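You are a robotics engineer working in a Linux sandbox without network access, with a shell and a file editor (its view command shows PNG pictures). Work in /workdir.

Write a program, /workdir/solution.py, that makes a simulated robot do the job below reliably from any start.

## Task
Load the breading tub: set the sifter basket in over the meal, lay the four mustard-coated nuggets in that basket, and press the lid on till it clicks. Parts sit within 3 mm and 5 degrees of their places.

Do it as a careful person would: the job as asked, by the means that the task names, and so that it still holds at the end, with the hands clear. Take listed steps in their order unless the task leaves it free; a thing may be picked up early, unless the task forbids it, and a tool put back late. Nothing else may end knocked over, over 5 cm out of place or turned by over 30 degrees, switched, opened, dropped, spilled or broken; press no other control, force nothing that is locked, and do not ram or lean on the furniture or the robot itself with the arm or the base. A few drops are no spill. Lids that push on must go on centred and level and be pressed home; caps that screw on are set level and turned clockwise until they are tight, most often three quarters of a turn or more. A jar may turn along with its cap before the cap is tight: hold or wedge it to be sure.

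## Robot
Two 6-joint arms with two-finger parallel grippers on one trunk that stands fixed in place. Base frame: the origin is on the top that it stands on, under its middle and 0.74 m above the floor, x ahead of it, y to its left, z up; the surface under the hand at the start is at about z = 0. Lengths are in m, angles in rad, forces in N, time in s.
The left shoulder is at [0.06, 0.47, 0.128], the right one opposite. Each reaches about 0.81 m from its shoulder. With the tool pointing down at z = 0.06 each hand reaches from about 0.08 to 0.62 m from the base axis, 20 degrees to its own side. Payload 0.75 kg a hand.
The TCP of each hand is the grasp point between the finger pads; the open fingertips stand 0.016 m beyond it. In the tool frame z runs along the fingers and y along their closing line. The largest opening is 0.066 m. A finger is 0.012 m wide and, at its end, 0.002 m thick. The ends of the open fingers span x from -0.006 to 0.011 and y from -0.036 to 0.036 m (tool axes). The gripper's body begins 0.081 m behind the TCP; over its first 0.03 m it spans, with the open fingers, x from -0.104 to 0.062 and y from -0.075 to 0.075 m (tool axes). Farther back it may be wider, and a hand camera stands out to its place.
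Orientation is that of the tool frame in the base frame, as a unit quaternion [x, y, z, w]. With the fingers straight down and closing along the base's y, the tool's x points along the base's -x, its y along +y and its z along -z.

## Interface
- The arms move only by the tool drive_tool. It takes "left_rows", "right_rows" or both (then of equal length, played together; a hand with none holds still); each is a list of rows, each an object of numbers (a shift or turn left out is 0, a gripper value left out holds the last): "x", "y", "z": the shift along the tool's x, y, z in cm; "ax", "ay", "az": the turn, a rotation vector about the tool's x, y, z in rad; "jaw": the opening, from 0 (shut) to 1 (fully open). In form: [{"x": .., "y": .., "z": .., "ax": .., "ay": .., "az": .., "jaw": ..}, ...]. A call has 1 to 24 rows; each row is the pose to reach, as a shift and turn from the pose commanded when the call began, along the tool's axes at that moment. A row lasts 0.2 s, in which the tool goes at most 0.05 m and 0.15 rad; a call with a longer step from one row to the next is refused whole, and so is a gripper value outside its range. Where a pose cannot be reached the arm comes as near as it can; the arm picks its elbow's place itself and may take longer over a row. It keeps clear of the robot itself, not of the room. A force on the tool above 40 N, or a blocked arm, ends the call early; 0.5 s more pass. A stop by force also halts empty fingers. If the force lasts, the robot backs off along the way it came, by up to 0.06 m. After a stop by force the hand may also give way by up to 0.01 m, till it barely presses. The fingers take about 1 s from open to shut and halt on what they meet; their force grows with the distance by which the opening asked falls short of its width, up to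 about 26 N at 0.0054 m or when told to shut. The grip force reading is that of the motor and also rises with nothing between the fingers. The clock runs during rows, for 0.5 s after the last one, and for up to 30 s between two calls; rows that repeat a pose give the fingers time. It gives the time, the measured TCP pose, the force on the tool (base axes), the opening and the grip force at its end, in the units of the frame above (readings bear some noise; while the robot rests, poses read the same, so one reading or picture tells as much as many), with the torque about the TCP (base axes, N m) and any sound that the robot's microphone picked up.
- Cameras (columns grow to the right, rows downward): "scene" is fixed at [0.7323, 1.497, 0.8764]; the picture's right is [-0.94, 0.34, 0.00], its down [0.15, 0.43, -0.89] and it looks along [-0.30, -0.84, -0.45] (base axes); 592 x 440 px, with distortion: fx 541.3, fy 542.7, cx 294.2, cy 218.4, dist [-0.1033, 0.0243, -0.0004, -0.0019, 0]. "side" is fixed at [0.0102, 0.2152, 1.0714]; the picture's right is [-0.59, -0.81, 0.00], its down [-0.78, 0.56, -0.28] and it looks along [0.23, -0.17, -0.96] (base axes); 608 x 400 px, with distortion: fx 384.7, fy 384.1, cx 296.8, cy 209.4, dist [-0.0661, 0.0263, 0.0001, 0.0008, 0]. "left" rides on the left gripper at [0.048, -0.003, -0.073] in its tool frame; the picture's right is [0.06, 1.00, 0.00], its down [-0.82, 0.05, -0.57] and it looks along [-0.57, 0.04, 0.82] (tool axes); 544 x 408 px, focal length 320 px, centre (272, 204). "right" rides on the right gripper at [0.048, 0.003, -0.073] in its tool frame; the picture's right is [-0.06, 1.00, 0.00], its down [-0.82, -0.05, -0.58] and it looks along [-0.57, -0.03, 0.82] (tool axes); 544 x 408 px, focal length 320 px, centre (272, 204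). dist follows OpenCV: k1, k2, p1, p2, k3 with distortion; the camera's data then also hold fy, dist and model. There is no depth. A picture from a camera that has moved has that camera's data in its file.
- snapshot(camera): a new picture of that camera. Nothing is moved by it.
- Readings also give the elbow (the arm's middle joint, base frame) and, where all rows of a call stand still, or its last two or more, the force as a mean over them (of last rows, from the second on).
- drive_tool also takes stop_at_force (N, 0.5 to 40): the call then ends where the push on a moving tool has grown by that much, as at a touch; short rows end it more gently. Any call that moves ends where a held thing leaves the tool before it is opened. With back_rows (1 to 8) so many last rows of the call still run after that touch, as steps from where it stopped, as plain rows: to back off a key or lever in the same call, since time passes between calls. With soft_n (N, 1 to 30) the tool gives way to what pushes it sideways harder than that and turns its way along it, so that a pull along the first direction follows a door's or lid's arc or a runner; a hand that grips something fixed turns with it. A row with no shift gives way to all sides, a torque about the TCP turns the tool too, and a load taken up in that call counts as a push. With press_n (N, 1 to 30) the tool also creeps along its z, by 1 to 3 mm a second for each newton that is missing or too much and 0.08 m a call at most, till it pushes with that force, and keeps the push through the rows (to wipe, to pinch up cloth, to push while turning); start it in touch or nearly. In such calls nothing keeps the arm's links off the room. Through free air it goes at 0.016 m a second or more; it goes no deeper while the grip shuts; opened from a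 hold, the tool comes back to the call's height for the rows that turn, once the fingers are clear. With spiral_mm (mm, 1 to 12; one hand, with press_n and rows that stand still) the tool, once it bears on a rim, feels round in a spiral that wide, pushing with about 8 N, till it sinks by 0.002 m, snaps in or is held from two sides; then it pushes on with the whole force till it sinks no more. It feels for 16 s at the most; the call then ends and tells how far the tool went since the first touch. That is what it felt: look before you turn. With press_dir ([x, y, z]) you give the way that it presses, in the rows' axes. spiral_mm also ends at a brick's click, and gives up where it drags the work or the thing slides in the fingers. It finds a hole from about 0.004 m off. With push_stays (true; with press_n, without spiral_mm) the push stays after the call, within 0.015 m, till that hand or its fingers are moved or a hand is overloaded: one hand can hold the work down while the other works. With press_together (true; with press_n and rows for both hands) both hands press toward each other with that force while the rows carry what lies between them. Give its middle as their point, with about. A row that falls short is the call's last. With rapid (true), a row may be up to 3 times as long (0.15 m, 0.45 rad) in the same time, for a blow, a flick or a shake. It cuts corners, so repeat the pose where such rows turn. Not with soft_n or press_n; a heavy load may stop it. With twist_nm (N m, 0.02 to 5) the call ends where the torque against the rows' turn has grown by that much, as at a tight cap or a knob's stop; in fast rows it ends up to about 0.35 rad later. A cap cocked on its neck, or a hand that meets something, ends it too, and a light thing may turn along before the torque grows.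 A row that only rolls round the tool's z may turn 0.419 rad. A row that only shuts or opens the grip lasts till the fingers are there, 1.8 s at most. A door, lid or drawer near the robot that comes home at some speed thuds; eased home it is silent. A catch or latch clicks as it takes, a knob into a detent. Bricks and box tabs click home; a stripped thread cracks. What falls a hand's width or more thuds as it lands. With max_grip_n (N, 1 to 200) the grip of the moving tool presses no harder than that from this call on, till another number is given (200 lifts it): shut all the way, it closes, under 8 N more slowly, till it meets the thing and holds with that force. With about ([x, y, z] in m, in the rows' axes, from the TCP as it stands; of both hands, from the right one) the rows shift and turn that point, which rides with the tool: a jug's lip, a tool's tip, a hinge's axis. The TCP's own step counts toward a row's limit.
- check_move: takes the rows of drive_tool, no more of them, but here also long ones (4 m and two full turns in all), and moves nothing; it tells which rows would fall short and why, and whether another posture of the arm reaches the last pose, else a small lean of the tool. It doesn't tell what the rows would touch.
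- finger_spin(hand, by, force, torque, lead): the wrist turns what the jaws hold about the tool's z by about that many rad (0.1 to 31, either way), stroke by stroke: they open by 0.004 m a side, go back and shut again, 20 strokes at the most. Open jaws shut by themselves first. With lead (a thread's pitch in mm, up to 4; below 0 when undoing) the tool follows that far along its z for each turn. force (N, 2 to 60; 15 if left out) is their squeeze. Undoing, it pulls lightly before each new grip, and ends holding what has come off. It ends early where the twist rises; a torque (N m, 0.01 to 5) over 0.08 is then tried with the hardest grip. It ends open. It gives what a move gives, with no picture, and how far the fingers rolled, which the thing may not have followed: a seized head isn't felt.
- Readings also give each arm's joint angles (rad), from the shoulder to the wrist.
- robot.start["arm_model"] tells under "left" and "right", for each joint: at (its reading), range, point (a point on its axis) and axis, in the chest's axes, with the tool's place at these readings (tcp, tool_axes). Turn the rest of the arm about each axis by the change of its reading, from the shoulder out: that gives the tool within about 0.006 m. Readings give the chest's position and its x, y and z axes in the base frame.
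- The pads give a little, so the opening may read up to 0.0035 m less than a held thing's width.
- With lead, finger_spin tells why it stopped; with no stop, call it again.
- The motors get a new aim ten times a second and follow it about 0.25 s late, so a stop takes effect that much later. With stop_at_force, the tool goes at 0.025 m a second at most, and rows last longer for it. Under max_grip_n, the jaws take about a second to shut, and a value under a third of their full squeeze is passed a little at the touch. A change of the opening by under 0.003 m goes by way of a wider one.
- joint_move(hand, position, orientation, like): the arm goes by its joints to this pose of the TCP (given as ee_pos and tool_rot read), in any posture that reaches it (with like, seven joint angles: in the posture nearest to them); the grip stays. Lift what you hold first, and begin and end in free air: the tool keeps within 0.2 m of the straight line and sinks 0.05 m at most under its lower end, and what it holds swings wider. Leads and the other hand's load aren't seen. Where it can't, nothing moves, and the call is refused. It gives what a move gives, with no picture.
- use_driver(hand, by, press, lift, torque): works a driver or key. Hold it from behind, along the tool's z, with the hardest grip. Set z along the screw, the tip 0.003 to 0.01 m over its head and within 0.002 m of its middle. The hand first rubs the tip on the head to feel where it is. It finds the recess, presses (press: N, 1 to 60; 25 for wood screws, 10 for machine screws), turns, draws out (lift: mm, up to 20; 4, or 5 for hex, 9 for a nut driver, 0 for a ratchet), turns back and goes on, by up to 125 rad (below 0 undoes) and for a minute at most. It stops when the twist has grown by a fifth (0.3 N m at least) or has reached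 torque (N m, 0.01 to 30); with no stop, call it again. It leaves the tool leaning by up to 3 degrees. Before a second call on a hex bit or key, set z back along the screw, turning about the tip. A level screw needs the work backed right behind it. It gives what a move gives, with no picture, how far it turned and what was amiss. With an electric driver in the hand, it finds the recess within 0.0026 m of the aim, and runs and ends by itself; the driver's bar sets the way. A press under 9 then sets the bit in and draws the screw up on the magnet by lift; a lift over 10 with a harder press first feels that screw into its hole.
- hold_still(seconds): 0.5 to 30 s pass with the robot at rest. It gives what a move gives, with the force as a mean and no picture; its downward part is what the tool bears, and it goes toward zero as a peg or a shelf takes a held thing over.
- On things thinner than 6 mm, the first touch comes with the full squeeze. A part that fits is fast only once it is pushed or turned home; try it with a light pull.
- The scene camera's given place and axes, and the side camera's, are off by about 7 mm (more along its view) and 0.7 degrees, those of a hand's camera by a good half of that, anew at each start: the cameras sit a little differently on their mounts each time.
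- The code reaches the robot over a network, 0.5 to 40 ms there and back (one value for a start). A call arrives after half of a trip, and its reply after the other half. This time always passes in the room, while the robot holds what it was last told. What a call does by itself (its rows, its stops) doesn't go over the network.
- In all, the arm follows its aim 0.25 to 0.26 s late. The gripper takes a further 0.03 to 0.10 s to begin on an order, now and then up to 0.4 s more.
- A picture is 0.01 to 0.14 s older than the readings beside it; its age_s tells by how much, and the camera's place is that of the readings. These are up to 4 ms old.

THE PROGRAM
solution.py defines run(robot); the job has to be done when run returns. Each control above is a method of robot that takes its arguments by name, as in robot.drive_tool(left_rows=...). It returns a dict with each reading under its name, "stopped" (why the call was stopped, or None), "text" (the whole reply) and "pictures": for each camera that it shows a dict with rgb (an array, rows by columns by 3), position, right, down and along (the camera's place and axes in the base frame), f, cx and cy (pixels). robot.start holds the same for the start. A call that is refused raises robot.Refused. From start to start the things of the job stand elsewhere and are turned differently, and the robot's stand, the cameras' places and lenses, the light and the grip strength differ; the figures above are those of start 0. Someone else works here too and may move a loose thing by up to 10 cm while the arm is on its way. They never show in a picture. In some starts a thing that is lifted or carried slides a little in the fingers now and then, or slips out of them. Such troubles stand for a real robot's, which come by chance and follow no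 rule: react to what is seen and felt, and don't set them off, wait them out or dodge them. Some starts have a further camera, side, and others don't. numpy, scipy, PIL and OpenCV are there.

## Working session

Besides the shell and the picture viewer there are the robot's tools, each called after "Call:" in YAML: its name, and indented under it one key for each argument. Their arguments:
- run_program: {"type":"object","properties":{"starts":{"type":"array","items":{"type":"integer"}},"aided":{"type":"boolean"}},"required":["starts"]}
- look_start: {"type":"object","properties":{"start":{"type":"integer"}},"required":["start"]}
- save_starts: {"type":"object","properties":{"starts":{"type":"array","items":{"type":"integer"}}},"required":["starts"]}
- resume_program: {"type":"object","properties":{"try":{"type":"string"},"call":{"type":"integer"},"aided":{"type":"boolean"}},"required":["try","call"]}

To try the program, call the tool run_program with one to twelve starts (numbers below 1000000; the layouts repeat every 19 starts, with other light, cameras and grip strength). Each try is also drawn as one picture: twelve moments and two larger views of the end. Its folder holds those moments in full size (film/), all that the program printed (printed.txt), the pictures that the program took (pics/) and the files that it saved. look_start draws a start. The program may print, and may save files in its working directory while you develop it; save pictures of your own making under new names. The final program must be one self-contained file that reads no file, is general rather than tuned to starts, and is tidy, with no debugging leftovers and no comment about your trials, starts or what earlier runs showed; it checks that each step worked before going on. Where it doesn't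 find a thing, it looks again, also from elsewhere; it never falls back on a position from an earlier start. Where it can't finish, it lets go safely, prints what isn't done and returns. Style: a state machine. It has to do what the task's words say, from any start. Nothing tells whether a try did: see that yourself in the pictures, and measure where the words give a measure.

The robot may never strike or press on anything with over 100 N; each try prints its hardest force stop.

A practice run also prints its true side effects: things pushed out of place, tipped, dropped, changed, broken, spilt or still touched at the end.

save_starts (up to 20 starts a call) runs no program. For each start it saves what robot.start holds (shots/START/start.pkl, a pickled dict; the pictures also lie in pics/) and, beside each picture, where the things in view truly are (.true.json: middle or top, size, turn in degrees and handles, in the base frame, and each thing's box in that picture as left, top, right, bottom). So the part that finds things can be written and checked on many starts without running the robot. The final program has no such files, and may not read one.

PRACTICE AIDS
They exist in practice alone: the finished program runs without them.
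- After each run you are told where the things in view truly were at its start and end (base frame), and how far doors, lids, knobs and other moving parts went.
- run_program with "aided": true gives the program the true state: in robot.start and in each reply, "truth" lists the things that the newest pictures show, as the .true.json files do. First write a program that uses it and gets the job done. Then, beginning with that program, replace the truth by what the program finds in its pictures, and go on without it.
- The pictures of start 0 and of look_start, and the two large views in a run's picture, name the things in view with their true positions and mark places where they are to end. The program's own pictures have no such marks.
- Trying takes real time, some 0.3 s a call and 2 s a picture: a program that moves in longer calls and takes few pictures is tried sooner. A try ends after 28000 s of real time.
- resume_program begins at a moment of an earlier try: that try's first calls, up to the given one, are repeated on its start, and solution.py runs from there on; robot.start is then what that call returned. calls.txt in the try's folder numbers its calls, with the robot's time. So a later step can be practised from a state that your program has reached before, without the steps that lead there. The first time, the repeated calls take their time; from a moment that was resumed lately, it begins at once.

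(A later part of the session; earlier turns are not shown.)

```bash
cd /workdir && ls && wc -l src/* && cat src/00_head.py src/10_geom.py
```

```text
__pycache__
dev
mk.sh
mkf.sh
mont.py
pics
runs
shots
show.py
solution.py
src
src_old
start0
tmp
   20 src/00_head.py
   68 src/10_geom.py
  233 src/20_arm.py
  329 src/30_vision.py
  120 src/35_food.py
  185 src/40_plan.py
  731 src/50_job.py
 1686 total
"""Load the breading tub: basket in, four nuggets in the basket, lid pressed on.

The arms' readings lie some millimetres and degrees off the truth, so all fine work is
measured in the hand cameras, relative to the fingers or to the tub. One hand carries a round
part while the other hand's camera watches it go in.
"""
import copy
import itertools
import re
from collections import Counter
from dataclasses import dataclass, field
from enum import Enum

import cv2
import numpy as np
from scipy import ndimage, signal
from scipy.spatial.transform import Rotation

UP = np.array([0.0, 0.0, 1.0])


class Setback(Exception):
    """A step went wrong in a way that calls for a fresh look and another try."""


# ---------------------------------------------------------------- geometry

def turn(vector):
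    return Rotation.from_rotvec(vector).as_matrix()


def turn_vector(matrix):
    return Rotation.from_matrix(matrix).as_rotvec()


def norm(vector):
    return float(np.linalg.norm(vector))


def unit(vector):
    return np.asarray(vector, float) / max(norm(vector), 1e-12)


def wrap(angle):
    return (angle + np.pi) % (2 * np.pi) - np.pi


def level(angle):
    """The horizontal unit vector with this compass angle."""
    return np.array([np.cos(angle), np.sin(angle), 0.0])


def bearing(vector):
    return float(np.arctan2(vector[1], vector[0]))


def at_height(point, z):
    return np.array([point[0], point[1], z])


def apart(a, b):
    """Horizontal distance."""
    return norm(np.asarray(a)[:2] - np.asarray(b)[:2])


def radius_from(points, centre):
    return np.hypot(points[..., 0] - centre[0], points[..., 1] - centre[1])


def angle_between(a, b):
    return float(np.arctan2(norm(np.cross(a, b)), np.dot(a, b)))


def aligning(a, b):
    """The least rotation that takes direction a to direction b."""
    return turn(unit(np.cross(a, b)) * angle_between(a, b))


def tool_frame(heading, lean=(0.0, 0.0)):
    """Tool axes with the camera looking toward heading; lean swings the fingers that way (rad)."""
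    return turn([lean[1], -lean[0], 0.0]) @ turn(UP * heading) @ np.diag([-1.0, 1.0, -1.0])


def heading_and_lean(frame):
    swing = aligning(-UP, frame[:, 2])
    vector = turn_vector(swing)
    return bearing(-(swing.T @ frame)[:, 0]), np.array([-vector[1], vector[0]])
```

```bash
cd /workdir && cat src/20_arm.py src/40_plan.py
```

```text
# ---------------------------------------------------------------- arms

JOINTS = [0, 1, 3, 4, 5, 6]           # the moving ones among an arm's seven readings
FLANGE = np.array([[0.0, 0.0, 1.0], [0.0, 1.0, 0.0], [-1.0, 0.0, 0.0]])
STIFFNESS = 180 * np.array([1, 1, 1, 0.4, 0.4, 0.4])   # N m / rad
OPENING = 0.066


class Arm:
    """One arm. Its joints stick within a band round their aim, so each is aimed past its goal."""

    def __init__(self, rig, name):
        self.rig, self.name = rig, name
        model = rig.robot.start["arm_model"][name]
        points = np.array(model["point"])
        self.shoulder = points[1] + rig.robot.start["chest position"]
        self.side = np.sign(model["axis"][0][2])
        self.upper = norm(points[3] - points[1])
        self.fore = norm(points[5] - points[3])
        self.hand = norm(model["tcp"] - points[5])
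        rise = np.arctan2((points[3] - points[1])[2],
                          (points[3] - points[1]) @ level(self.side * model["at"][0]))
        self.crook = np.pi / 2 - model["at"][1] - rise
        self.limits = np.array(model["range"])[JOINTS] + [0.06, -0.06]
        self.limits[4, 0] = 0.2       # stay off the wrist's singular pose
        self.learnt = np.zeros((2, 6))
        self.aim = self.joints - self.band(self.joints).mean(0)
        self.mounts = []              # sightings of the camera's offset from its given place

    def reading(self, key):
        return np.array(self.rig.reply[f"{self.name}_{key}"], float)

    @property
    def position(self):
        return self.reading("ee_pos")

    @property
    def frame(self):
        return Rotation.from_quat(self.reading("tool_rot")).as_matrix()

    @property
    def joints(self):
        return self.reading("joint angles")[JOINTS]

    @property
    def width(self):
        return float(self.reading("width"))

    @property
    def push(self):
        """The upward force on the tool."""
        return float(self.reading("wrist_force")[2])

    @property
    def mount(self):
        return np.median(self.mounts, 0) if self.mounts else np.zeros(3)

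    def look(self):
        shot = self.rig.robot.snapshot(camera=self.name)["pictures"][self.name]
        if len(self.mounts) < 3 and self.width > OPENING - 0.001:
            offset = camera_offset(Picture(shot), self.position, self.frame, self.width)
            self.mounts += [] if offset is None else [offset]
        return Picture(shot, self.mount)

    def azimuth(self, point):
        return bearing(point - self.shoulder)

    def forward(self, q):
        rise = np.pi / 2 - self.crook - q[1]
        slope = np.pi / 2 - q[1] - q[2]
        out = level(self.side * q[0])
        wrist = (self.shoulder + self.upper * (np.cos(rise) * out + np.sin(rise) * UP)
                 + self.fore * (np.cos(slope) * out + np.sin(slope) * UP))
        frame = (Rotation.from_euler("ZY", [self.side * q[0], -slope]) * Rotation.from_euler(
            "XYX", [self.side * q[3], q[4], self.side * q[5]])).as_matrix() @ FLANGE
        return wrist + self.hand * frame[:, 2], frame

    def inverse(self, position, frame, spare=0.004):
        """Joint angles for a pose, or None if it isn't in reach with this much to spare."""
        span = position - self.hand * frame[:, 2] - self.shoulder
        length = norm(span)
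        if not 0.1 + spare < length < self.upper + self.fore - spare:
            return None
        lift = np.arccos((self.upper**2 + length**2 - self.fore**2) / (2 * self.upper * length))
        inner = np.arccos((self.upper**2 + self.fore**2 - length**2) / (2 * self.upper * self.fore))
        rise = np.arctan2(span[2], norm(span[:2])) + lift
        slope = rise + inner - np.pi
        forearm = Rotation.from_euler("ZY", [bearing(span), -slope]).as_matrix()
        a, b, c = Rotation.from_matrix(forearm.T @ frame @ FLANGE.T).as_euler("XYX")
        q = np.array([self.side * bearing(span), np.pi / 2 - self.crook - rise,
                      rise - slope + self.crook, self.side * a, b, self.side * c])
        inside = np.all(q > self.limits[:, 0] + 5 * spare) and np.all(q < self.limits[:, 1] - 5 * spare)
        return q if inside and abs(a) < 1.7 else None

    def reaches(self, position, frame, spare=0.012):
        return self.inverse(position, frame, spare) is not None

    def nearest(self, position, frame):
        """The point in reach that is nearest to position, toward the shoulder or away from it."""
        for step in sorted(np.arange(-0.2, 0.2, 0.004), key=abs):
            point = position + step * level(self.azimuth(position))
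            if self.reaches(point, frame, 0.006):
                return point
        return position

    def band(self, q):
        """How far each joint rests from its aim after rising (row 0) and after falling (row 1)."""
        elbow = self.upper * np.sin(q[1] + self.crook)
        hand = self.hand * np.sin(q[1] + q[2] + q[4])
        rising = [-5, 2 + 25 * elbow, 2, -3, -4 + 35 * hand, -6]
        falling = [5, 18 + 80 * elbow + 30 * hand, 20 + 60 * hand, 3, 70 * hand, 6]
        return np.array([rising, falling]) / 1000 + self.learnt

    def rows(self, poses):
        start, axes = self.forward(self.aim)
        steps = [[*(axes.T @ (position - start) * 100), *turn_vector(axes.T @ frame)] for position, frame in poses]
        return [dict(zip(("x", "y", "z", "ax", "ay", "az"), map(float, step))) for step in steps]

    def drive(self, aims, jaw=None, **options):
        """Run one row for each set of joint aims; returns why it was stopped, if it was."""
        rows = self.rows(map(self.forward, aims))
        if jaw is not None:
            rows = [dict(row, jaw=float(np.clip(jaw / OPENING, 0, 1))) for row in rows]
        stopped = self.rig.call("drive_tool", **{f"{self.name}_rows": rows}, **options)["stopped"]
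        self.aim = aims[-1]
        if stopped:
            self.aim = self.joints - self.band(self.joints).mean(0)
        return stopped

    def route(self, position, frame, speed):
        """Joint angles along a straight line, eased at both ends; the wrist rolls the free way."""
        ends = []
        for point, axes in ((self.position, self.frame), (position, frame)):
            heading, lean = heading_and_lean(axes)
            wrist = point - self.hand * axes[:, 2]
            ends.append(np.r_[point, self.azimuth(wrist) + wrap(heading - self.azimuth(wrist)), lean])
        change = ends[1] - ends[0]
        count = 1 + int(np.ceil(max(norm(change[:3]) / (speed * 0.2), norm(change[3:]) / 0.1)))
        steps = np.minimum(np.minimum(np.arange(1, count + 2), np.arange(count + 1, 0, -1)), 2.0)
        path = []
        for share in np.cumsum(steps) / steps.sum():
            way = ends[0] + share * change
            path.append(self.inverse(way[:3], tool_frame(way[3], way[4:]), 0.002))
        if path[-1] is None:
            raise Setback(f"the {self.name} hand can't reach {np.round(position, 3)}")
        return [q for q in path if q is not None]

    def follow(self, path, jaw=None, touching=False):
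        """Lead the joints along a path, each aimed beyond it by its friction; that is learnt from what
        they miss by, unless the hand may be touching something and feels it."""
        for first in range(0, len(path), 10):
            q, aim, aims, way = self.joints, self.aim, [], np.zeros(6)
            for goal in path[first:first + 10]:
                moves = np.abs(goal - q) > 0.0008
                way = np.where(moves, np.sign(goal - q), way)
                band = self.band(goal)
                ahead = np.where(moves, goal - np.where(way > 0, band[0], band[1]), aim)
                (p0, r0), (p1, r1) = self.forward(aim), self.forward(ahead)
                parts = int(np.ceil(max(norm(p1 - p0) / 0.045, norm(turn_vector(r0.T @ r1)) / 0.135, 0.1)))
                aims += [aim + (ahead - aim) * (i + 1) / parts for i in range(parts)]
                q, aim = np.where(moves, goal, q), ahead
            for i in range(0, len(aims), 24):
                stopped = self.drive(aims[i:i + 24], jaw)
                if stopped:
                    raise Setback(f"the {self.name} hand was {stopped}")
            if not touching or self.push < 1.5:
                self.learnt += np.array([way > 0, way < 0]) * 0.8 * np.clip(self.joints - q, -0.012, 0.012)

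    def move(self, position, frame=None, speed=0.16, jaw=None, within=None):
        """Go straight through free air; with within, correct until the reading is that near."""
        frame = self.frame if frame is None else frame
        for _ in range(5 if within else 1):
            self.follow(self.route(position, frame, speed), jaw)
            miss = self.position - position
            if norm(miss) > 0.03:
                raise Setback(f"the {self.name} hand fell short")
            if within and norm(miss * [1, 1, 0.5]) < within:
                break

    def lower(self, position, frame):
        """Go down in short steps; returns how far above position the hand met something, or 0."""
        count, pushes = int(np.ceil(norm(position - self.position) / 0.0085)), []
        for goal in [*np.linspace(self.position, position, count + 1)[1:], position]:
            self.follow(self.route(goal, frame, 0.04), touching=True)
            pushes.append(self.push)
            if self.position[2] > goal[2] + 0.0055 and self.push > 2.5 or self.push > pushes[0] + 10:
                break
            if len(pushes) >= count and self.position[2] < position[2] + 0.0025:
                return 0.0
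        return max(self.position[2] - position[2], 0.0)

    def pushing_down(self):
        """The change of the joints' aims that adds about one newton of push, straight down."""
        height = self.forward(self.joints)[0][2]
        return np.array([height - self.forward(self.joints + step)[0][2] for step in np.eye(6) * 1e-4]) / 1e-4 / STIFFNESS

    def allows(self, poses):
        """Whether the robot would follow these poses without meeting itself."""
        reply = self.rig.robot.check_move(**{f"{self.name}_rows": self.rows(poses)})
        return "every row is in reach" in reply["text"]

    def grip(self, opening, **options):
        self.drive([self.aim] * 3, opening, **options)

    def reset_aim(self):
        """In free air, after a stop: give the arm an absolute aim, so that it is known again."""
        position, frame = self.forward(self.aim)
        self.rig.call("joint_move", hand=self.name, position=position.tolist(),
                      orientation=Rotation.from_matrix(frame).as_quat().tolist(),
                      like=np.insert(self.aim, 2, 0.0).tolist())


class Rig:
    """The robot with its newest readings."""

    def __init__(self, robot):
        self.robot, self.reply = robot, robot.start
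        self.left, self.right = Arm(self, "left"), Arm(self, "right")
        self.arms = (self.left, self.right)
        self.clicked = False      # whether the lid was heard to click

    def call(self, control, **arguments):
        try:
            self.reply = getattr(self.robot, control)(**arguments)
        except self.robot.Refused as refusal:
            raise Setback(f"{control} was refused: {refusal}") from refusal
        self.clicked |= bool(re.search("snap|click", str(self.reply.get("heard"))))
        return self.reply

    def other(self, arm):
        return self.right if arm is self.left else self.left



# ---------------------------------------------------------------- room for the hand

PAD_X, TIP_Z = 0.0027, 0.0165         # the middle of the pads and their ends, in the tool's axes
CAMERA = np.array([0.048, 0.0, -0.073])
BODY = np.array([[x, y, -0.075] for x in (-0.036, 0.036) for y in (-0.08, -0.04, 0.0, 0.04, 0.08)]
                + [[x, y, z] for x, z in ((0.068, -0.075), (-0.07, -0.075), (-0.11, -0.075), (-0.136, -0.11),
                                          (-0.136, -0.16), (-0.04, -0.2), (0.04, -0.2)) for y in (-0.03, 0.03)])
BASKET_FLOOR, BASKET_SIDE, BASKET_INNER, POST = 0.004, 0.028, 0.0785, 0.0115


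def leaning(heading, lean):
    return tool_frame(heading, lean * level(heading)[:2])


def vantage(target, distance, slant, heading, ahead):
    """The tool's pose that shows target from slant off the vertical, ahead (rad) of the fingers."""
    frame = leaning(heading, slant - ahead)
    return target - distance * (np.sin(slant) * level(heading) - np.cos(slant) * UP) - frame @ CAMERA, frame


def hand_points(opening):
    """Points on the outside of the hand, in the tool's axes; the first ten are its fingertips."""
    return np.array([[PAD_X + across * (0.005 + 0.21 * rise),
                      side * (opening / 2 + outer * min(0.002 + 0.36 * rise, 0.026)), TIP_Z - rise]
                     for rise in (0, 0.006, 0.012, 0.018, 0.024, 0.032, 0.04, 0.05, 0.065, 0.08)
                     for side in (1, -1) for across, outer in ((1, 0), (1, 1), (0, 1), (-1, 1), (-1, 0))]
                    + BODY.tolist())


def off_cylinder(points, centre, radius, top):
    return np.maximum(radius_from(points, centre) - radius, points[..., 2] - top)


def off_box(points, spot, half_length, half_width, corner):
    """How far points lie outside a rounded rectangle, seen from above."""
    beyond = np.abs((points - spot.foot) @ turn(UP * spot.heading))[..., :2] - [half_length, half_width] + corner
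    return np.linalg.norm(np.maximum(beyond, 0), axis=-1) + np.minimum(beyond.max(-1), 0) - corner


def off_nugget(points, nugget):
    return np.maximum(off_box(points, nugget, 0.029, 0.017, 0.012), points[..., 2] - nugget.foot[2] - 0.021)


def beyond_rim(points, dish):
    return off_box(points, dish, DISH.half_length, DISH.half_width, 0.024)


def off_dish(points, dish, target):
    """Distance from the dish's flared wall, for points that have to stay on the target's side of it."""
    beyond, below = beyond_rim(points, dish), DISH.height - points[..., 2]
    inside = beyond_rim(target, dish) < 0
    return np.maximum(-beyond - 0.003 - 0.45 * below if inside else beyond - 0.004, -below)


def off_basket(points, foot, wall, nuggets):
    """Distance of points in a basket from its post and side, from its nuggets and from the tub's wall."""
    heights = points[..., 2]
    return np.min([off_cylinder(points, foot, POST, foot[2] + BASKET.height),
                   np.maximum(BASKET_INNER - radius_from(points, foot), heights - foot[2] - BASKET_SIDE),
                   np.maximum(RIM_INNER - radius_from(points, wall), heights - wall[2] - RIM_Z),
                   *(off_nugget(points, nugget) + 0.002 for nugget in nuggets)], axis=0)


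def overhang(nugget):
    """How far a nugget in the basket reaches over its side or into its post: then it leans there."""
    radii = radius_from(nugget.foot + NUGGET.points(40) @ turn(UP * nugget.heading).T, np.zeros(3))
    return max(radii.max() - BASKET_INNER, POST - radii.min())


def off_robot(points, arm):
    """Distance from the arm's own base and from the mast."""
    posts = ((arm.shoulder, 0.11, 0.085), (arm.shoulder, 0.078, 0.115), (np.zeros(3), 0.06, 2.0))
    return np.min([off_cylinder(points, *post) for post in posts], axis=0)


def off_far_side(points, target):
    """The far side of the table isn't mapped, so the hand keeps from reaching low there, but at its target."""
    limit = np.maximum(0.45, target[0] + 0.04 - np.maximum(np.abs(points[..., 1] - target[1]) - 0.075, 0))
    return np.maximum(limit + 0.6 * points[..., 2] - points[..., 0], points[..., 2] - 0.21)


def tightness(clearance, wanted):
    return (np.maximum(wanted - clearance, 0) / 0.003) ** 2


@dataclass
class Reach:
    """A planned pose of a hand."""
    cost: float
    position: np.ndarray
    frame: np.ndarray
    opening: float
    clearance: float

    def back(self, distance):
        return self.position - distance * self.frame[:, 2]

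    def resembles(self, other):
        return apart(self.position, other.position) < 0.03 and abs(self.frame[:, 1] @ other.frame[:, 1]) > 0.93


def nugget_grasps(arm, nugget, room):
    """Ways to take a nugget across or end to end, cheapest first; room gives the clearance of points."""
    ways = []
    across = itertools.product((0, 2), (0, 0.2, -0.2, 0.4, -0.4), (0.066, 0.056, 0.048, 0.042))
    for quarter, twist, opening in [*across, (1, 0, 0.066), (3, 0, 0.066)]:
        heading = nugget.heading + quarter * np.pi / 2 + twist
        play = (opening - (0.056 if quarter % 2 else 0.03 + 0.012 * abs(twist))) / 2
        slides = np.array([0.0] if quarter % 2 else [-0.003, -0.01, 0.004])
        hand = hand_points(opening) - [PAD_X, 0, 0]
        for pitch, roll in itertools.product(np.arange(-4, 5) * 0.17, (0, 0.12, -0.12)):
            frame = tool_frame(heading, (pitch * level(heading) + roll * level(heading + np.pi / 2))[:2])
            points = hand @ frame.T
            lift = (0.004 - NUGGET.height - points[:10, 2].min()) / frame[2, 2]
            middles = nugget.foot + NUGGET.height * UP + np.outer(slides, level(nugget.heading)) + lift * frame[:, 2]
            for slide, middle, clearance in zip(slides, middles, room(middles[:, None] + points).min(1)):
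                cost = (tightness(clearance, 0.011 if quarter % 2 else 0.009) + tightness(play, 0.011) / 2 + (pitch / 0.4) ** 2
                        + (roll / 0.11) ** 2 + (twist / 0.25) ** 2 + ((slide + 0.003) / 0.008) ** 2
                        + (wrap(heading - arm.azimuth(middle)) / 2.2) ** 2 + 4 * (quarter % 2)
                        + 10 * (OPENING - opening))
                ways.append(Reach(cost, middle - PAD_X * frame[:, 0], frame, opening, clearance))
    return sorted(ways, key=lambda way: way.cost)


def roomier_shifts(nugget, hand, room):
    """Shifts along the table that make room to take a nugget across, best first; the hand's points go along."""
    shifts = np.array([level(angle) * length for angle in np.arange(36) * np.pi / 18
                       for length in np.geomspace(0.015, 0.1, 10)])
    grasps = []
    for heading, pitch in itertools.product(nugget.heading + np.array([0, np.pi]), (0.0, 0.3, -0.3)):
        across = nugget.foot + 0.022 * UP + hand_points(0.06) @ leaning(heading, pitch).T
        grasps.append(tightness(room(across + shifts[:, None]).min(1), 0.011) + (pitch / 0.4) ** 2)
    costs = np.min(grasps, axis=0) + np.linalg.norm(shifts, axis=1) / 0.015
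    moving = np.r_[nugget.foot + NUGGET.height * UP + NUGGET.points(20) @ turn(UP * nugget.heading).T, hand]
    wanted = np.minimum(room(moving), 0.005)
    for share in (0.25, 0.5, 0.75, 1.0):
        costs += 4 * tightness(room(moving + share * shifts[:, None]), wanted).max(1)
    return shifts[np.argsort(costs)]


def free_quarters(nuggets, first):
    """Bearings of the basket's empty quarters; the nuggets in it set how the quarters lie."""
    taken = np.array([bearing(nugget.foot) for nugget in nuggets])
    quarters = (np.angle(np.exp(4j * taken).sum()) / 4 if nuggets else first) + np.arange(4) * np.pi / 2
    gaps = np.array([np.abs(wrap(taken - quarter)).min(initial=np.pi) for quarter in quarters])
    return quarters[gaps >= min(0.7, gaps.max())]


def nugget_places(held, opening, outward, quarters, headings, nuggets, wall):
    """Ways to lay the held nugget in the basket, cheapest first, from the middle of the basket's foot.

    held is the nugget's middle and axes in the tool's axes, outward the bearing away from the arm's
    shoulder and wall the middle of the tub's foot."""
    middle, axes = held
    body = np.r_[NUGGET.points(20), NUGGET.points(10, -0.007) - NUGGET.height * UP] @ axes.T
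    points = np.r_[body, hand_points(opening) - middle]
    spots = [(quarter, offset, level(quarter + offset) * radius) for quarter in quarters
             for offset in (0, 0.15, -0.15) for radius in np.arange(0.041, 0.053, 0.0015)]
    quarter, offset, middles = map(np.array, zip(*spots))
    ways = []
    for heading, upright, lean in itertools.product(headings, (0, 0.6), (0, 0.12, 0.24, 0.36, 0.5)):
        frame = turn(UP * heading) @ axes.T
        frame = turn(upright * turn_vector(aligning(frame[:, 2], -UP))) @ frame
        frame = turn(-lean * level(outward + np.pi / 2)) @ frame
        turned = points @ frame.T
        middles[:, 2] = BASKET_FLOOR + 0.004 - turned[:40, 2].min()
        cloud = middles[:, None] + turned
        clearance = off_basket(cloud, np.zeros(3), wall, nuggets).min(1)
        stray = np.abs(wrap(np.arctan2(cloud[:, :20, 1], cloud[:, :20, 0]) - quarter[:, None])).max(1)
        costs = (tightness(clearance, 0.009) + (offset / 0.15) ** 2 + (np.maximum(stray - 0.7, 0) / 0.1) ** 2
                 + (angle_between(frame @ axes[:, 2], UP) / 0.22) ** 2
                 + (wrap(heading_and_lean(frame)[0] - outward) / 2.2) ** 2)
        ways += [Reach(costs[i], middles[i] - frame @ middle, frame, opening, clearance[i])
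                 for i in np.argsort(costs)[:40]]
    return sorted(ways, key=lambda way: way.cost)


def overlook(place):
    """A point high over a place in the basket, drawn back till the basket's middle is in the camera's view."""
    above = place.position + 0.09 * UP
    eye, sight = above + place.frame @ CAMERA, place.frame @ [-0.2, 0.0, 1.0]
    ahead = level(heading_and_lean(place.frame)[0])
    return above - max((eye - sight * eye[2] / sight[2]) @ ahead, 0.0) * ahead
```

```bash
cd /workdir && sed -n 1,420p src/50_job.py
```

```text
# ---------------------------------------------------------------- the job

NUGGETS = 4
CARRY_Z = 0.16            # a hand this high passes over everything, with its load
DISH_FLOOR = 0.005
LOOKOUTS = ((0.26, -0.34), (0.26, -0.46), (0.34, -0.22), (0.3, 0.06), (0.14, -0.3), (0.46, -0.3), (0.22, -0.5),
            (0.34, -0.5), (0.14, 0.14), (0.46, -0.06), (0.34, 0.22), (0.26, 0.5), (0.22, 0.38))   # cover the table
FIRST_LOOK = {TUB: (0.28, -0.08), BASKET: (0.28, 0.16), LID: (0.32, 0.42), DISH: LOOKOUTS[0]}


class State(Enum):
    GET_READY, ASSESS = range(2)
    TAKE_BASKET, SET_BASKET, TAKE_NUGGET, TAKE_LEANING_NUGGET, LAY_NUGGET, TAKE_LID, SET_LID, PRESS_LID = range(2, 10)
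    HAND_OVER, PUT_BACK, RECOVER, GIVE_UP, WITHDRAW, END = range(10, 16)


@dataclass
class Load:
    """What a hand holds: its middle and its level axes in the tool's axes, and the grip's width."""
    arm: Arm
    kind: object
    middle: np.ndarray
    axes: np.ndarray
    width: float
    origin: np.ndarray        # where it was taken
    setbacks: int = 0
    slides: list = field(default_factory=list)    # how far it seemed to have slid, look by look
    texture: np.ndarray = None                    # of the part between the fingers, at the last look

    @property
    def place(self):
        return self.arm.position + self.arm.frame @ self.middle

    @property
    def held(self):
        return self.arm.width > 0.4 * self.width and self.arm.width < OPENING - 0.002

    def level_frame(self, heading):
        """The tool's axes that hold it level with the camera looking toward heading."""
        return turn(UP * (heading - heading_and_lean(self.axes.T)[0])) @ self.axes.T


class Job:
    """The states of the job; each returns the next one or raises Setback."""

    def __init__(self, robot):
        self.rig = Rig(robot)
        self.load = None
        self.tub = self.dish = None
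        self.parts = {}           # basket and lid, as last seen
        self.inside = set()       # those of them that are in or on the tub
        self.laid = []            # nuggets in the basket, from the middle of its foot
        self.loose = []           # nuggets elsewhere
        self.missed = []          # grasps that failed
        self.shift = np.zeros(3)  # the basket from its seat, as measured from above
        self.watched = None       # the tub's foot in the watching hand's view
        self.surveys = Counter()  # how often each lookout was searched for nuggets
        self.settings = 0         # how often the basket was set down in the tub
        self.delivered = 0        # nuggets let go in the basket
        self.table_bare = False   # no loose nugget was found anywhere
        self.visits = Counter()   # of each state
        self.setbacks = Counter()  # by the state in which they came
        self.state = State.GET_READY

    @property
    def swing(self):
        """How far round to look from: each setback in a state makes it look from another side."""
        return (0.0, 0.4, -0.4)[self.setbacks[self.state] % 3]

    # ------------------------------------------------------------ getting about

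    def rise(self, arm):
        if arm.position[2] < CARRY_Z - 0.012:
            for z in (min(arm.position[2] + 0.06, CARRY_Z), CARRY_Z):
                arm.move(arm.nearest(at_height(arm.position, z), arm.frame), speed=0.1)

    def travel(self, arm, position, frame):
        """Up, across and down."""
        self.rise(arm)
        if position[2] < CARRY_Z - 0.012:
            arm.move(arm.nearest(at_height(position, CARRY_Z), frame), frame)
        arm.move(position, frame)

    def park(self, arm):
        heading = -0.15 * np.sign(arm.shoulder[1])
        loaded = self.load and self.load.arm is arm
        frame = self.load.level_frame(heading) if loaded else tool_frame(heading)
        position = arm.nearest(at_height(arm.shoulder + 0.32 * level(heading), CARRY_Z + 0.02), frame)
        if norm(arm.position - position) > 0.03:
            self.travel(arm, position, frame)

    def free_arms(self, point):
        """The empty hands, the nearer to point first."""
        arms = [arm for arm in self.rig.arms if not (self.load and self.load.arm is arm)]
        return sorted(arms, key=lambda arm: apart(arm.shoulder, point))

    def view(self, arms, target, distance, swing=0.0, ahead=0.33):
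        """A picture of target from as steeply above as one of the arms can take it, or None."""
        for slant, arm, aside in itertools.product((0.12, 0.25, 0.4, 0.55, 0.7, 0.85), arms, (1.0, 0.5, 0.0)):
            heading = arm.azimuth(target) + aside * swing
            position, frame = vantage(target, distance, slant, heading, ahead)
            hand = position + hand_points(OPENING) @ frame.T
            if (position[2] > CARRY_Z - 0.012 and arm.reaches(position, frame, 0.02)
                    and min(off_robot(hand, arm).min(), off_far_side(hand, np.zeros(3)).min()) > 0.01):
                self.park(self.rig.other(arm))
                self.travel(arm, position, frame)
                return arm.look()
        return None

    def survey(self, lookouts):
        """Pictures of the table from each lookout, then again from another side."""
        for swing, lookout in itertools.product((0.0, -0.6), lookouts):
            target = at_height(lookout, 0.0)
            picture = self.view(self.free_arms(target), target, 0.37, swing, 0.36)
            if picture:
                yield picture, target, 0.27

    def search(self, shape, last, distance):
        """Pictures, each with the point that it is aimed at and the reach of the search round that:
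        of where a part last was, then of everywhere."""
        for swing, farther in ((self.swing, 0.0), (0.5 - self.swing, 0.07)) if last is not None else ():
            picture = self.view(self.free_arms(last), last, distance + farther, swing)
            if picture:
                yield picture, at_height(last, 0.0), 0.13
        first = FIRST_LOOK[shape] if last is None else last
        yield from self.survey(sorted((first, *LOOKOUTS), key=lambda lookout: apart(lookout, first)))

    # ------------------------------------------------------------ looking at things

    def read_tub(self, picture, near, half):
        """Find the tub in a picture from above and note what is in it; returns whether it was found."""
        for shape in sorted((TUB, BASKET, LID), key=lambda shape: shape not in (self.inside or {TUB})):
            pose = find_round(picture, shape, Pose(near + shape.seat * UP), half)
            if pose is None or pose.foot[2] < 0.6 * shape.seat and shape is not TUB:
                continue
            self.tub = Pose(pose.up(-shape.seat), pose.axis)
            if shape is TUB:
                self.inside, self.laid = set(), []
                return True
            self.parts[shape] = pose
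            self.inside = {BASKET} if shape is BASKET else self.inside | {LID}
            if abs(self.tub.foot[2]) > 0.025 or pose.tilt > 0.15:
                self.tub = Pose(at_height(self.tub.foot, 0.0))
            elif shape is BASKET:
                self.tub = tub_round(picture, pose, shape.seat) or self.tub
                self.shift = (pose.foot - self.tub.up(shape.seat)) @ self.tub.frame
                nuggets = self.nuggets_in(picture, pose)
                self.laid = self.laid if self.load and len(nuggets) < len(self.laid) else nuggets
            return True
        return False

    @staticmethod
    def nuggets_in(picture, basket):
        own = picture.seen_from(basket.foot, basket.frame)
        nuggets = find_nuggets(own, BASKET_FLOOR * UP, 0.085, smears=False)
        return [nugget for nugget in nuggets if norm(nugget.foot[:2]) < 0.085]

    def nuggets_outside(self, picture, centre, half):
        """The nuggets in a picture that are on the table or in the dish."""
        nuggets = find_nuggets(picture, at_height(centre, DISH_FLOOR / 2), half)
        sights = [picture.on_plane(picture.project(nugget.foot + NUGGET.height * UP), 0.052) for nugget in nuggets]
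        return [nugget for nugget, sight in zip(nuggets, sights)
                if apart(sight, self.tub.foot) > 0.085 and nugget.foot[0] < 0.62]

    def note_loose(self, nuggets):
        self.loose = nuggets + [old for old in self.loose if all(apart(old.foot, new.foot) > 0.04 for new in nuggets)]

    @property
    def basket_seated(self):
        basket = self.parts[BASKET]
        return abs(basket.foot[2] - self.tub.up(BASKET.seat)[2]) < 0.008 and angle_between(basket.axis, self.tub.axis) < 0.08

    @property
    def basket_full(self):
        return len(self.laid) >= NUGGETS or self.delivered >= NUGGETS and self.table_bare

    def room(self, arm, target, nuggets=()):
        """A function that gives the clearance of points from the things on the table."""
        cylinders = [(self.tub.foot, RIM_OUTER + 0.006, RIM_Z + 0.004)] if apart(self.tub.foot, target) > 0.05 else []
        cylinders += [(pose.foot, shape.radius + 0.006, shape.height) for shape, pose in self.parts.items()
                      if shape not in self.inside and apart(pose.foot, target) > 0.05]

        def clearance(points):
            return np.min([off_robot(points, arm) + 0.004, off_far_side(points, target) + 0.004,
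                           *(off_cylinder(points, *cylinder) for cylinder in cylinders),
                           *(off_nugget(points, nugget) for nugget in nuggets),
                           *([off_dish(points, self.dish, target)] if self.dish else [])], axis=0)
        return clearance

    def room_round(self, arm, nugget, others):
        """The same for a nugget that is to be taken, wherever it lies."""
        if nugget.foot[2] < BASKET.seat:
            return self.room(arm, nugget.foot, others)
        foot, wall = at_height(self.parts[BASKET].foot, BASKET.seat), at_height(self.tub.foot, 0.0)
        return lambda points: off_basket(points, foot, wall, others)

    # ------------------------------------------------------------ states: deciding

    def get_ready(self):
        for arm in self.rig.arms:
            arm.reset_aim()
            arm.look()
            self.park(arm)
        return State.ASSESS

    def find_tub(self):
        """Look into the tub from close above."""
        for _ in range(3):
            last = at_height(self.tub.foot, 0.05) if self.tub else None
            if not any(self.read_tub(*sight) for sight in self.search(TUB, last, 0.25)):
                break
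            if last is not None and apart(last, self.tub.foot) < 0.04:
                return
        raise Setback("the tub isn't to be seen")

    def assess(self):
        """Choose the next step from what is in the tub."""
        self.find_tub()
        if LID in self.inside and self.rig.clicked:
            return State.WITHDRAW
        self.rig.clicked = False
        if LID in self.inside:
            self.inside.remove(LID)
            return State.TAKE_LID
        if BASKET in self.inside and not self.basket_seated:
            self.inside.remove(BASKET)
        leaning_nugget = any(overhang(nugget) > 0.005 for nugget in self.laid)
        if BASKET in self.inside and leaning_nugget and self.visits[State.TAKE_LEANING_NUGGET] < 4:
            return State.TAKE_LEANING_NUGGET
        centred = norm(self.shift[:2]) < 0.0019 + 0.00015 * (self.settings - 1 + self.basket_full)
        if BASKET not in self.inside or not centred and (self.basket_full or not self.laid):
            return State.TAKE_BASKET
        return State.TAKE_LID if self.basket_full else State.TAKE_NUGGET

    # ------------------------------------------------------------ states: basket and lid

    def lean_at_tub(self, arm, shape):
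        """The least lean with which this arm can bring the part into the tub, or None."""
        outward = arm.azimuth(self.tub.foot)
        for spare, lean in itertools.product((0.05, 0.03, 0.016), np.arange(0.2, 0.66, 0.05)):
            if all(arm.reaches(at_height(self.tub.foot, z + shape.grip_height), leaning(outward, lean), spare)
                   for z in (shape.seat, 0.11)):
                return lean
        return None

    def knob_grasp(self, arm, shape, knob, lean):
        """Tool axes with this lean for taking a knob, or None."""
        room = self.room(arm, knob)
        for swing in sorted(np.arange(-2.4, 2.5, 0.4) * np.sign(arm.shoulder[1]) - 0.01, key=abs):
            frame = leaning(arm.azimuth(knob) + swing, lean)
            if (arm.reaches(knob, frame, 0.02) and arm.reaches(knob - 0.14 * frame[:, 2], frame, 0.02)
                    and room(knob + hand_points(OPENING) @ frame.T).min() > 0.008):
                return frame
        return None

    def locate(self, shape):
        """Look for the basket or the lid."""
        last = self.parts.pop(shape, None)
        for picture, near, half in self.search(shape, last and last.foot, 0.34):
            pose = find_round(picture, shape, Pose(near), half + 0.08)
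            if pose:
                self.parts[shape] = pose
                return pose
        raise Setback(f"the {shape.name} isn't to be seen")

    def take_round(self, shape):
        pose = self.parts[shape] if shape in self.inside else self.locate(shape)
        knob = pose.up(shape.grip_height)
        ways = [(arm, self.lean_at_tub(arm, shape)) for arm in self.free_arms(knob)]
        ways = [way for way in ways if way[1]] + [(arm, lean) for arm, _ in ways for lean in (0.2, 0.5, -0.2)]
        for arm, lean in ways:
            frame = self.knob_grasp(arm, shape, knob, lean)
            if frame is not None:
                break
        else:
            raise Setback(f"neither hand can reach the {shape.name}")
        if shape in self.inside:
            self.watch_tub(arm, frame)
        else:
            self.park(self.rig.other(arm))
        self.travel(arm, knob - 0.14 * frame[:, 2], frame)
        sightings = []
        for distance in (0.07, 0.035):
            pose = find_round(arm.look(), shape, pose, 0.1)
            if pose is None or apart(pose.up(shape.grip_height), knob) > 0.04:
                raise Setback(f"the {shape.name} isn't where it was")
            self.parts[shape], knob = pose, pose.up(shape.grip_height)
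            sightings.append(knob)
            arm.move(knob - distance * frame[:, 2], frame, speed=0.1)
        knob = knob + np.clip(sightings[1] - sightings[0], -0.008, 0.008)
        arm.move(knob - 0.025 * frame[:, 2], frame, speed=0.06, jaw=shape.knob + 0.028, within=0.0025)
        if arm.lower(knob, frame) > 0.008:
            raise Setback(f"the fingers met the {shape.name}'s knob")
        arm.grip(0, max_grip_n=200)
        if abs(arm.width - shape.knob) > 0.004:
            raise Setback(f"the fingers missed the {shape.name}'s knob")
        self.load = Load(arm, shape, -shape.grip_height * frame.T @ pose.axis, frame.T @ pose.frame, arm.width, knob)
        if shape not in self.inside:
            del self.parts[shape]

    def take_basket(self):
        self.take_round(BASKET)
        return State.SET_BASKET

    def take_lid(self):
        self.take_round(LID)
        return State.SET_LID

    def post_watcher(self, watcher, holder_hand):
        """Put the free hand where its camera sees the tub from the side, clear of the other hand."""
        target = at_height(self.tub.foot, RIM_Z)
        swings = sorted(np.arange(-3, 4) * 0.2, key=lambda swing: abs(swing - self.swing))
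        for distance, swing in itertools.product((0.34, 0.38, 0.3, 0.43), swings):
            position, frame = vantage(target, distance, 0.87, watcher.azimuth(target) + swing, 0.45)
            hand = position + hand_points(OPENING) @ frame.T
            if (watcher.reaches(position, frame, 0.015) and off_robot(hand, watcher).min() > 0.02
                    and np.linalg.norm(hand[:, None] - holder_hand, axis=-1).min() > 0.07):
                return self.travel(watcher, position, frame)
        raise Setback("the free hand finds no place to watch from")

    def watch_tub(self, holder, frame):
        """Find the tub in the view of the hand that will watch the holder come in with these tool axes.

        From the side the clear tub is hard to place, so a basket in it stands for it."""
        watcher, last = self.rig.other(holder), at_height(self.tub.foot, 0.0)
        shape, shift = (BASKET, at_height(self.shift, 0.0)) if BASKET in self.inside else (TUB, 0.0)
        self.park(holder)
        self.post_watcher(watcher, last + 0.13 * UP + hand_points(0.03) @ frame.T)
        picture = watcher.look()
        pose = find_round(picture, shape, Pose(last + shape.seat * UP), 0.06)
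        if pose is None or pose.score < 0.6 or pose.tilt > 0.2 or apart(last, pose.foot) > 0.04:
            self.find_tub()
            raise Setback("the watching hand doesn't see the tub where it was")
        self.tub = Pose(pose.foot - pose.frame @ (shape.seat * UP + shift), pose.axis)
        self.watched = fit_rings(picture, [FOOT], self.tub, (2.5, 2, 1.5), (0.01, 1e-4, 1e-4))

    def bring_to_tub(self):
        """Hold the part over the tub in the other hand's view; returns whether it is in reach."""
        holder = self.load.arm
        frame = self.load.level_frame(holder.azimuth(self.tub.foot))
        if not holder.reaches(at_height(self.tub.foot, 0.105 + self.load.kind.grip_height), frame, 0.006):
            return False
        self.watch_tub(holder, frame)
        self.travel(holder, holder.nearest(at_height(self.tub.foot, CARRY_Z + 0.005), frame), frame)
        return True

    def servo(self, steps):
        """Lead the held part down through steps of (height of its foot, error allowed) while it is watched.

        A part that tips has caught on something or slid in the fingers; it goes back to the first step."""
        load, holder, shape, tub = self.load, self.load.arm, self.load.kind, self.tub
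        step, stuck, touching, error = 0, 0, False, tub.foot[2] * UP
        for tries in range(40):
            picture = self.rig.other(holder).look()
            part = find_round(picture, shape, Pose(load.place + error, tub.axis), 0.05)
            if part is None:
                raise Setback(f"the held {shape.name} isn't to be seen")
            load.axes = holder.frame.T @ aligning(UP, part.axis @ tub.frame)
            load.middle = -shape.grip_height * load.axes[:, 2]
            error = part.foot - load.place
            foot = fit_rings(picture, [FOOT], self.watched, (4, 2.5, 2, 1.5), (0.01, 1e-4, 1e-4))
            if foot.count < 0.5 * self.watched.count:
                raise Setback("the tub has moved")
            origin = tub.foot + foot.foot - self.watched.foot
            offset, tilt = (part.foot - origin) @ tub.frame, angle_between(part.axis, tub.axis)
            down, centred = offset[2] < steps[step][0] + 0.003, norm(offset[:2]) < steps[step][1] + tries * 2.5e-5
            stuck = stuck + 1 if touching and not down else 0
            if stuck > 3:
                raise Setback(f"the {shape.name} doesn't go down to its seat")
            if tilt > 0.045:
                step = 0
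            elif down and centred and (touching or tilt < 0.02):
                step += 1
                if step == len(steps):
                    return
            levelling = np.eye(3) if touching and step else aligning(part.axis @ tub.frame, UP)
            touching = step == len(steps) - 1
            shift = (origin - part.up(shape.grip_height)) @ tub.frame + (steps[step][0] + shape.grip_height) * UP
            holder.follow(holder.route(holder.position + shift, levelling @ holder.frame, 0.05), touching=touching)
        raise Setback(f"the {shape.name} won't line up with the tub")

    def let_go(self, opening):
        """Open a little, leave upward, then open wide."""
        arm, self.load = self.load.arm, None
        arm.grip(opening)
        self.rise(arm)
        arm.grip(OPENING)

    def set_basket(self):
        steps = [(0.054, 0.002), (0.046, 0.0012), (0.041, 0.0009), (0.0385, 0.001)]
        if BASKET not in self.inside:
            if not self.bring_to_tub():
                return State.HAND_OVER
            steps = [(0.106, 0.003), (0.097, 0.002), (0.086, 0.0025), (0.07, 0.003), *steps]
        self.servo(steps)
        self.settings += 1
        self.inside.add(BASKET)
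        self.let_go(BASKET.knob + 0.016)
        return State.ASSESS

    def set_lid(self):
        if not self.bring_to_tub():
            return State.HAND_OVER
        self.servo([(0.108, 0.002), (0.101, 0.0012), (0.096, 0.0011), (0.084, 0.0025)])
        self.inside.add(LID)
        self.parts[LID] = Pose(self.tub.up(LID.seat), self.tub.axis)
        return State.PRESS_LID

    def press_lid(self):
        """Push straight down, a little harder each time, till the lid clicks."""
        arm = self.load.arm
        resting, newton, idle = arm.aim, arm.pushing_down(), arm.push
        for push in np.arange(3, 46, 3):
            stopped = arm.drive([arm.aim + newton * 1.5, resting + newton * push, resting + newton * push])
            if self.rig.clicked or stopped or abs(arm.push - idle) > 33:
                break
        if not stopped:
            arm.drive(list(np.linspace(arm.aim, resting, 7)[1:]))
```

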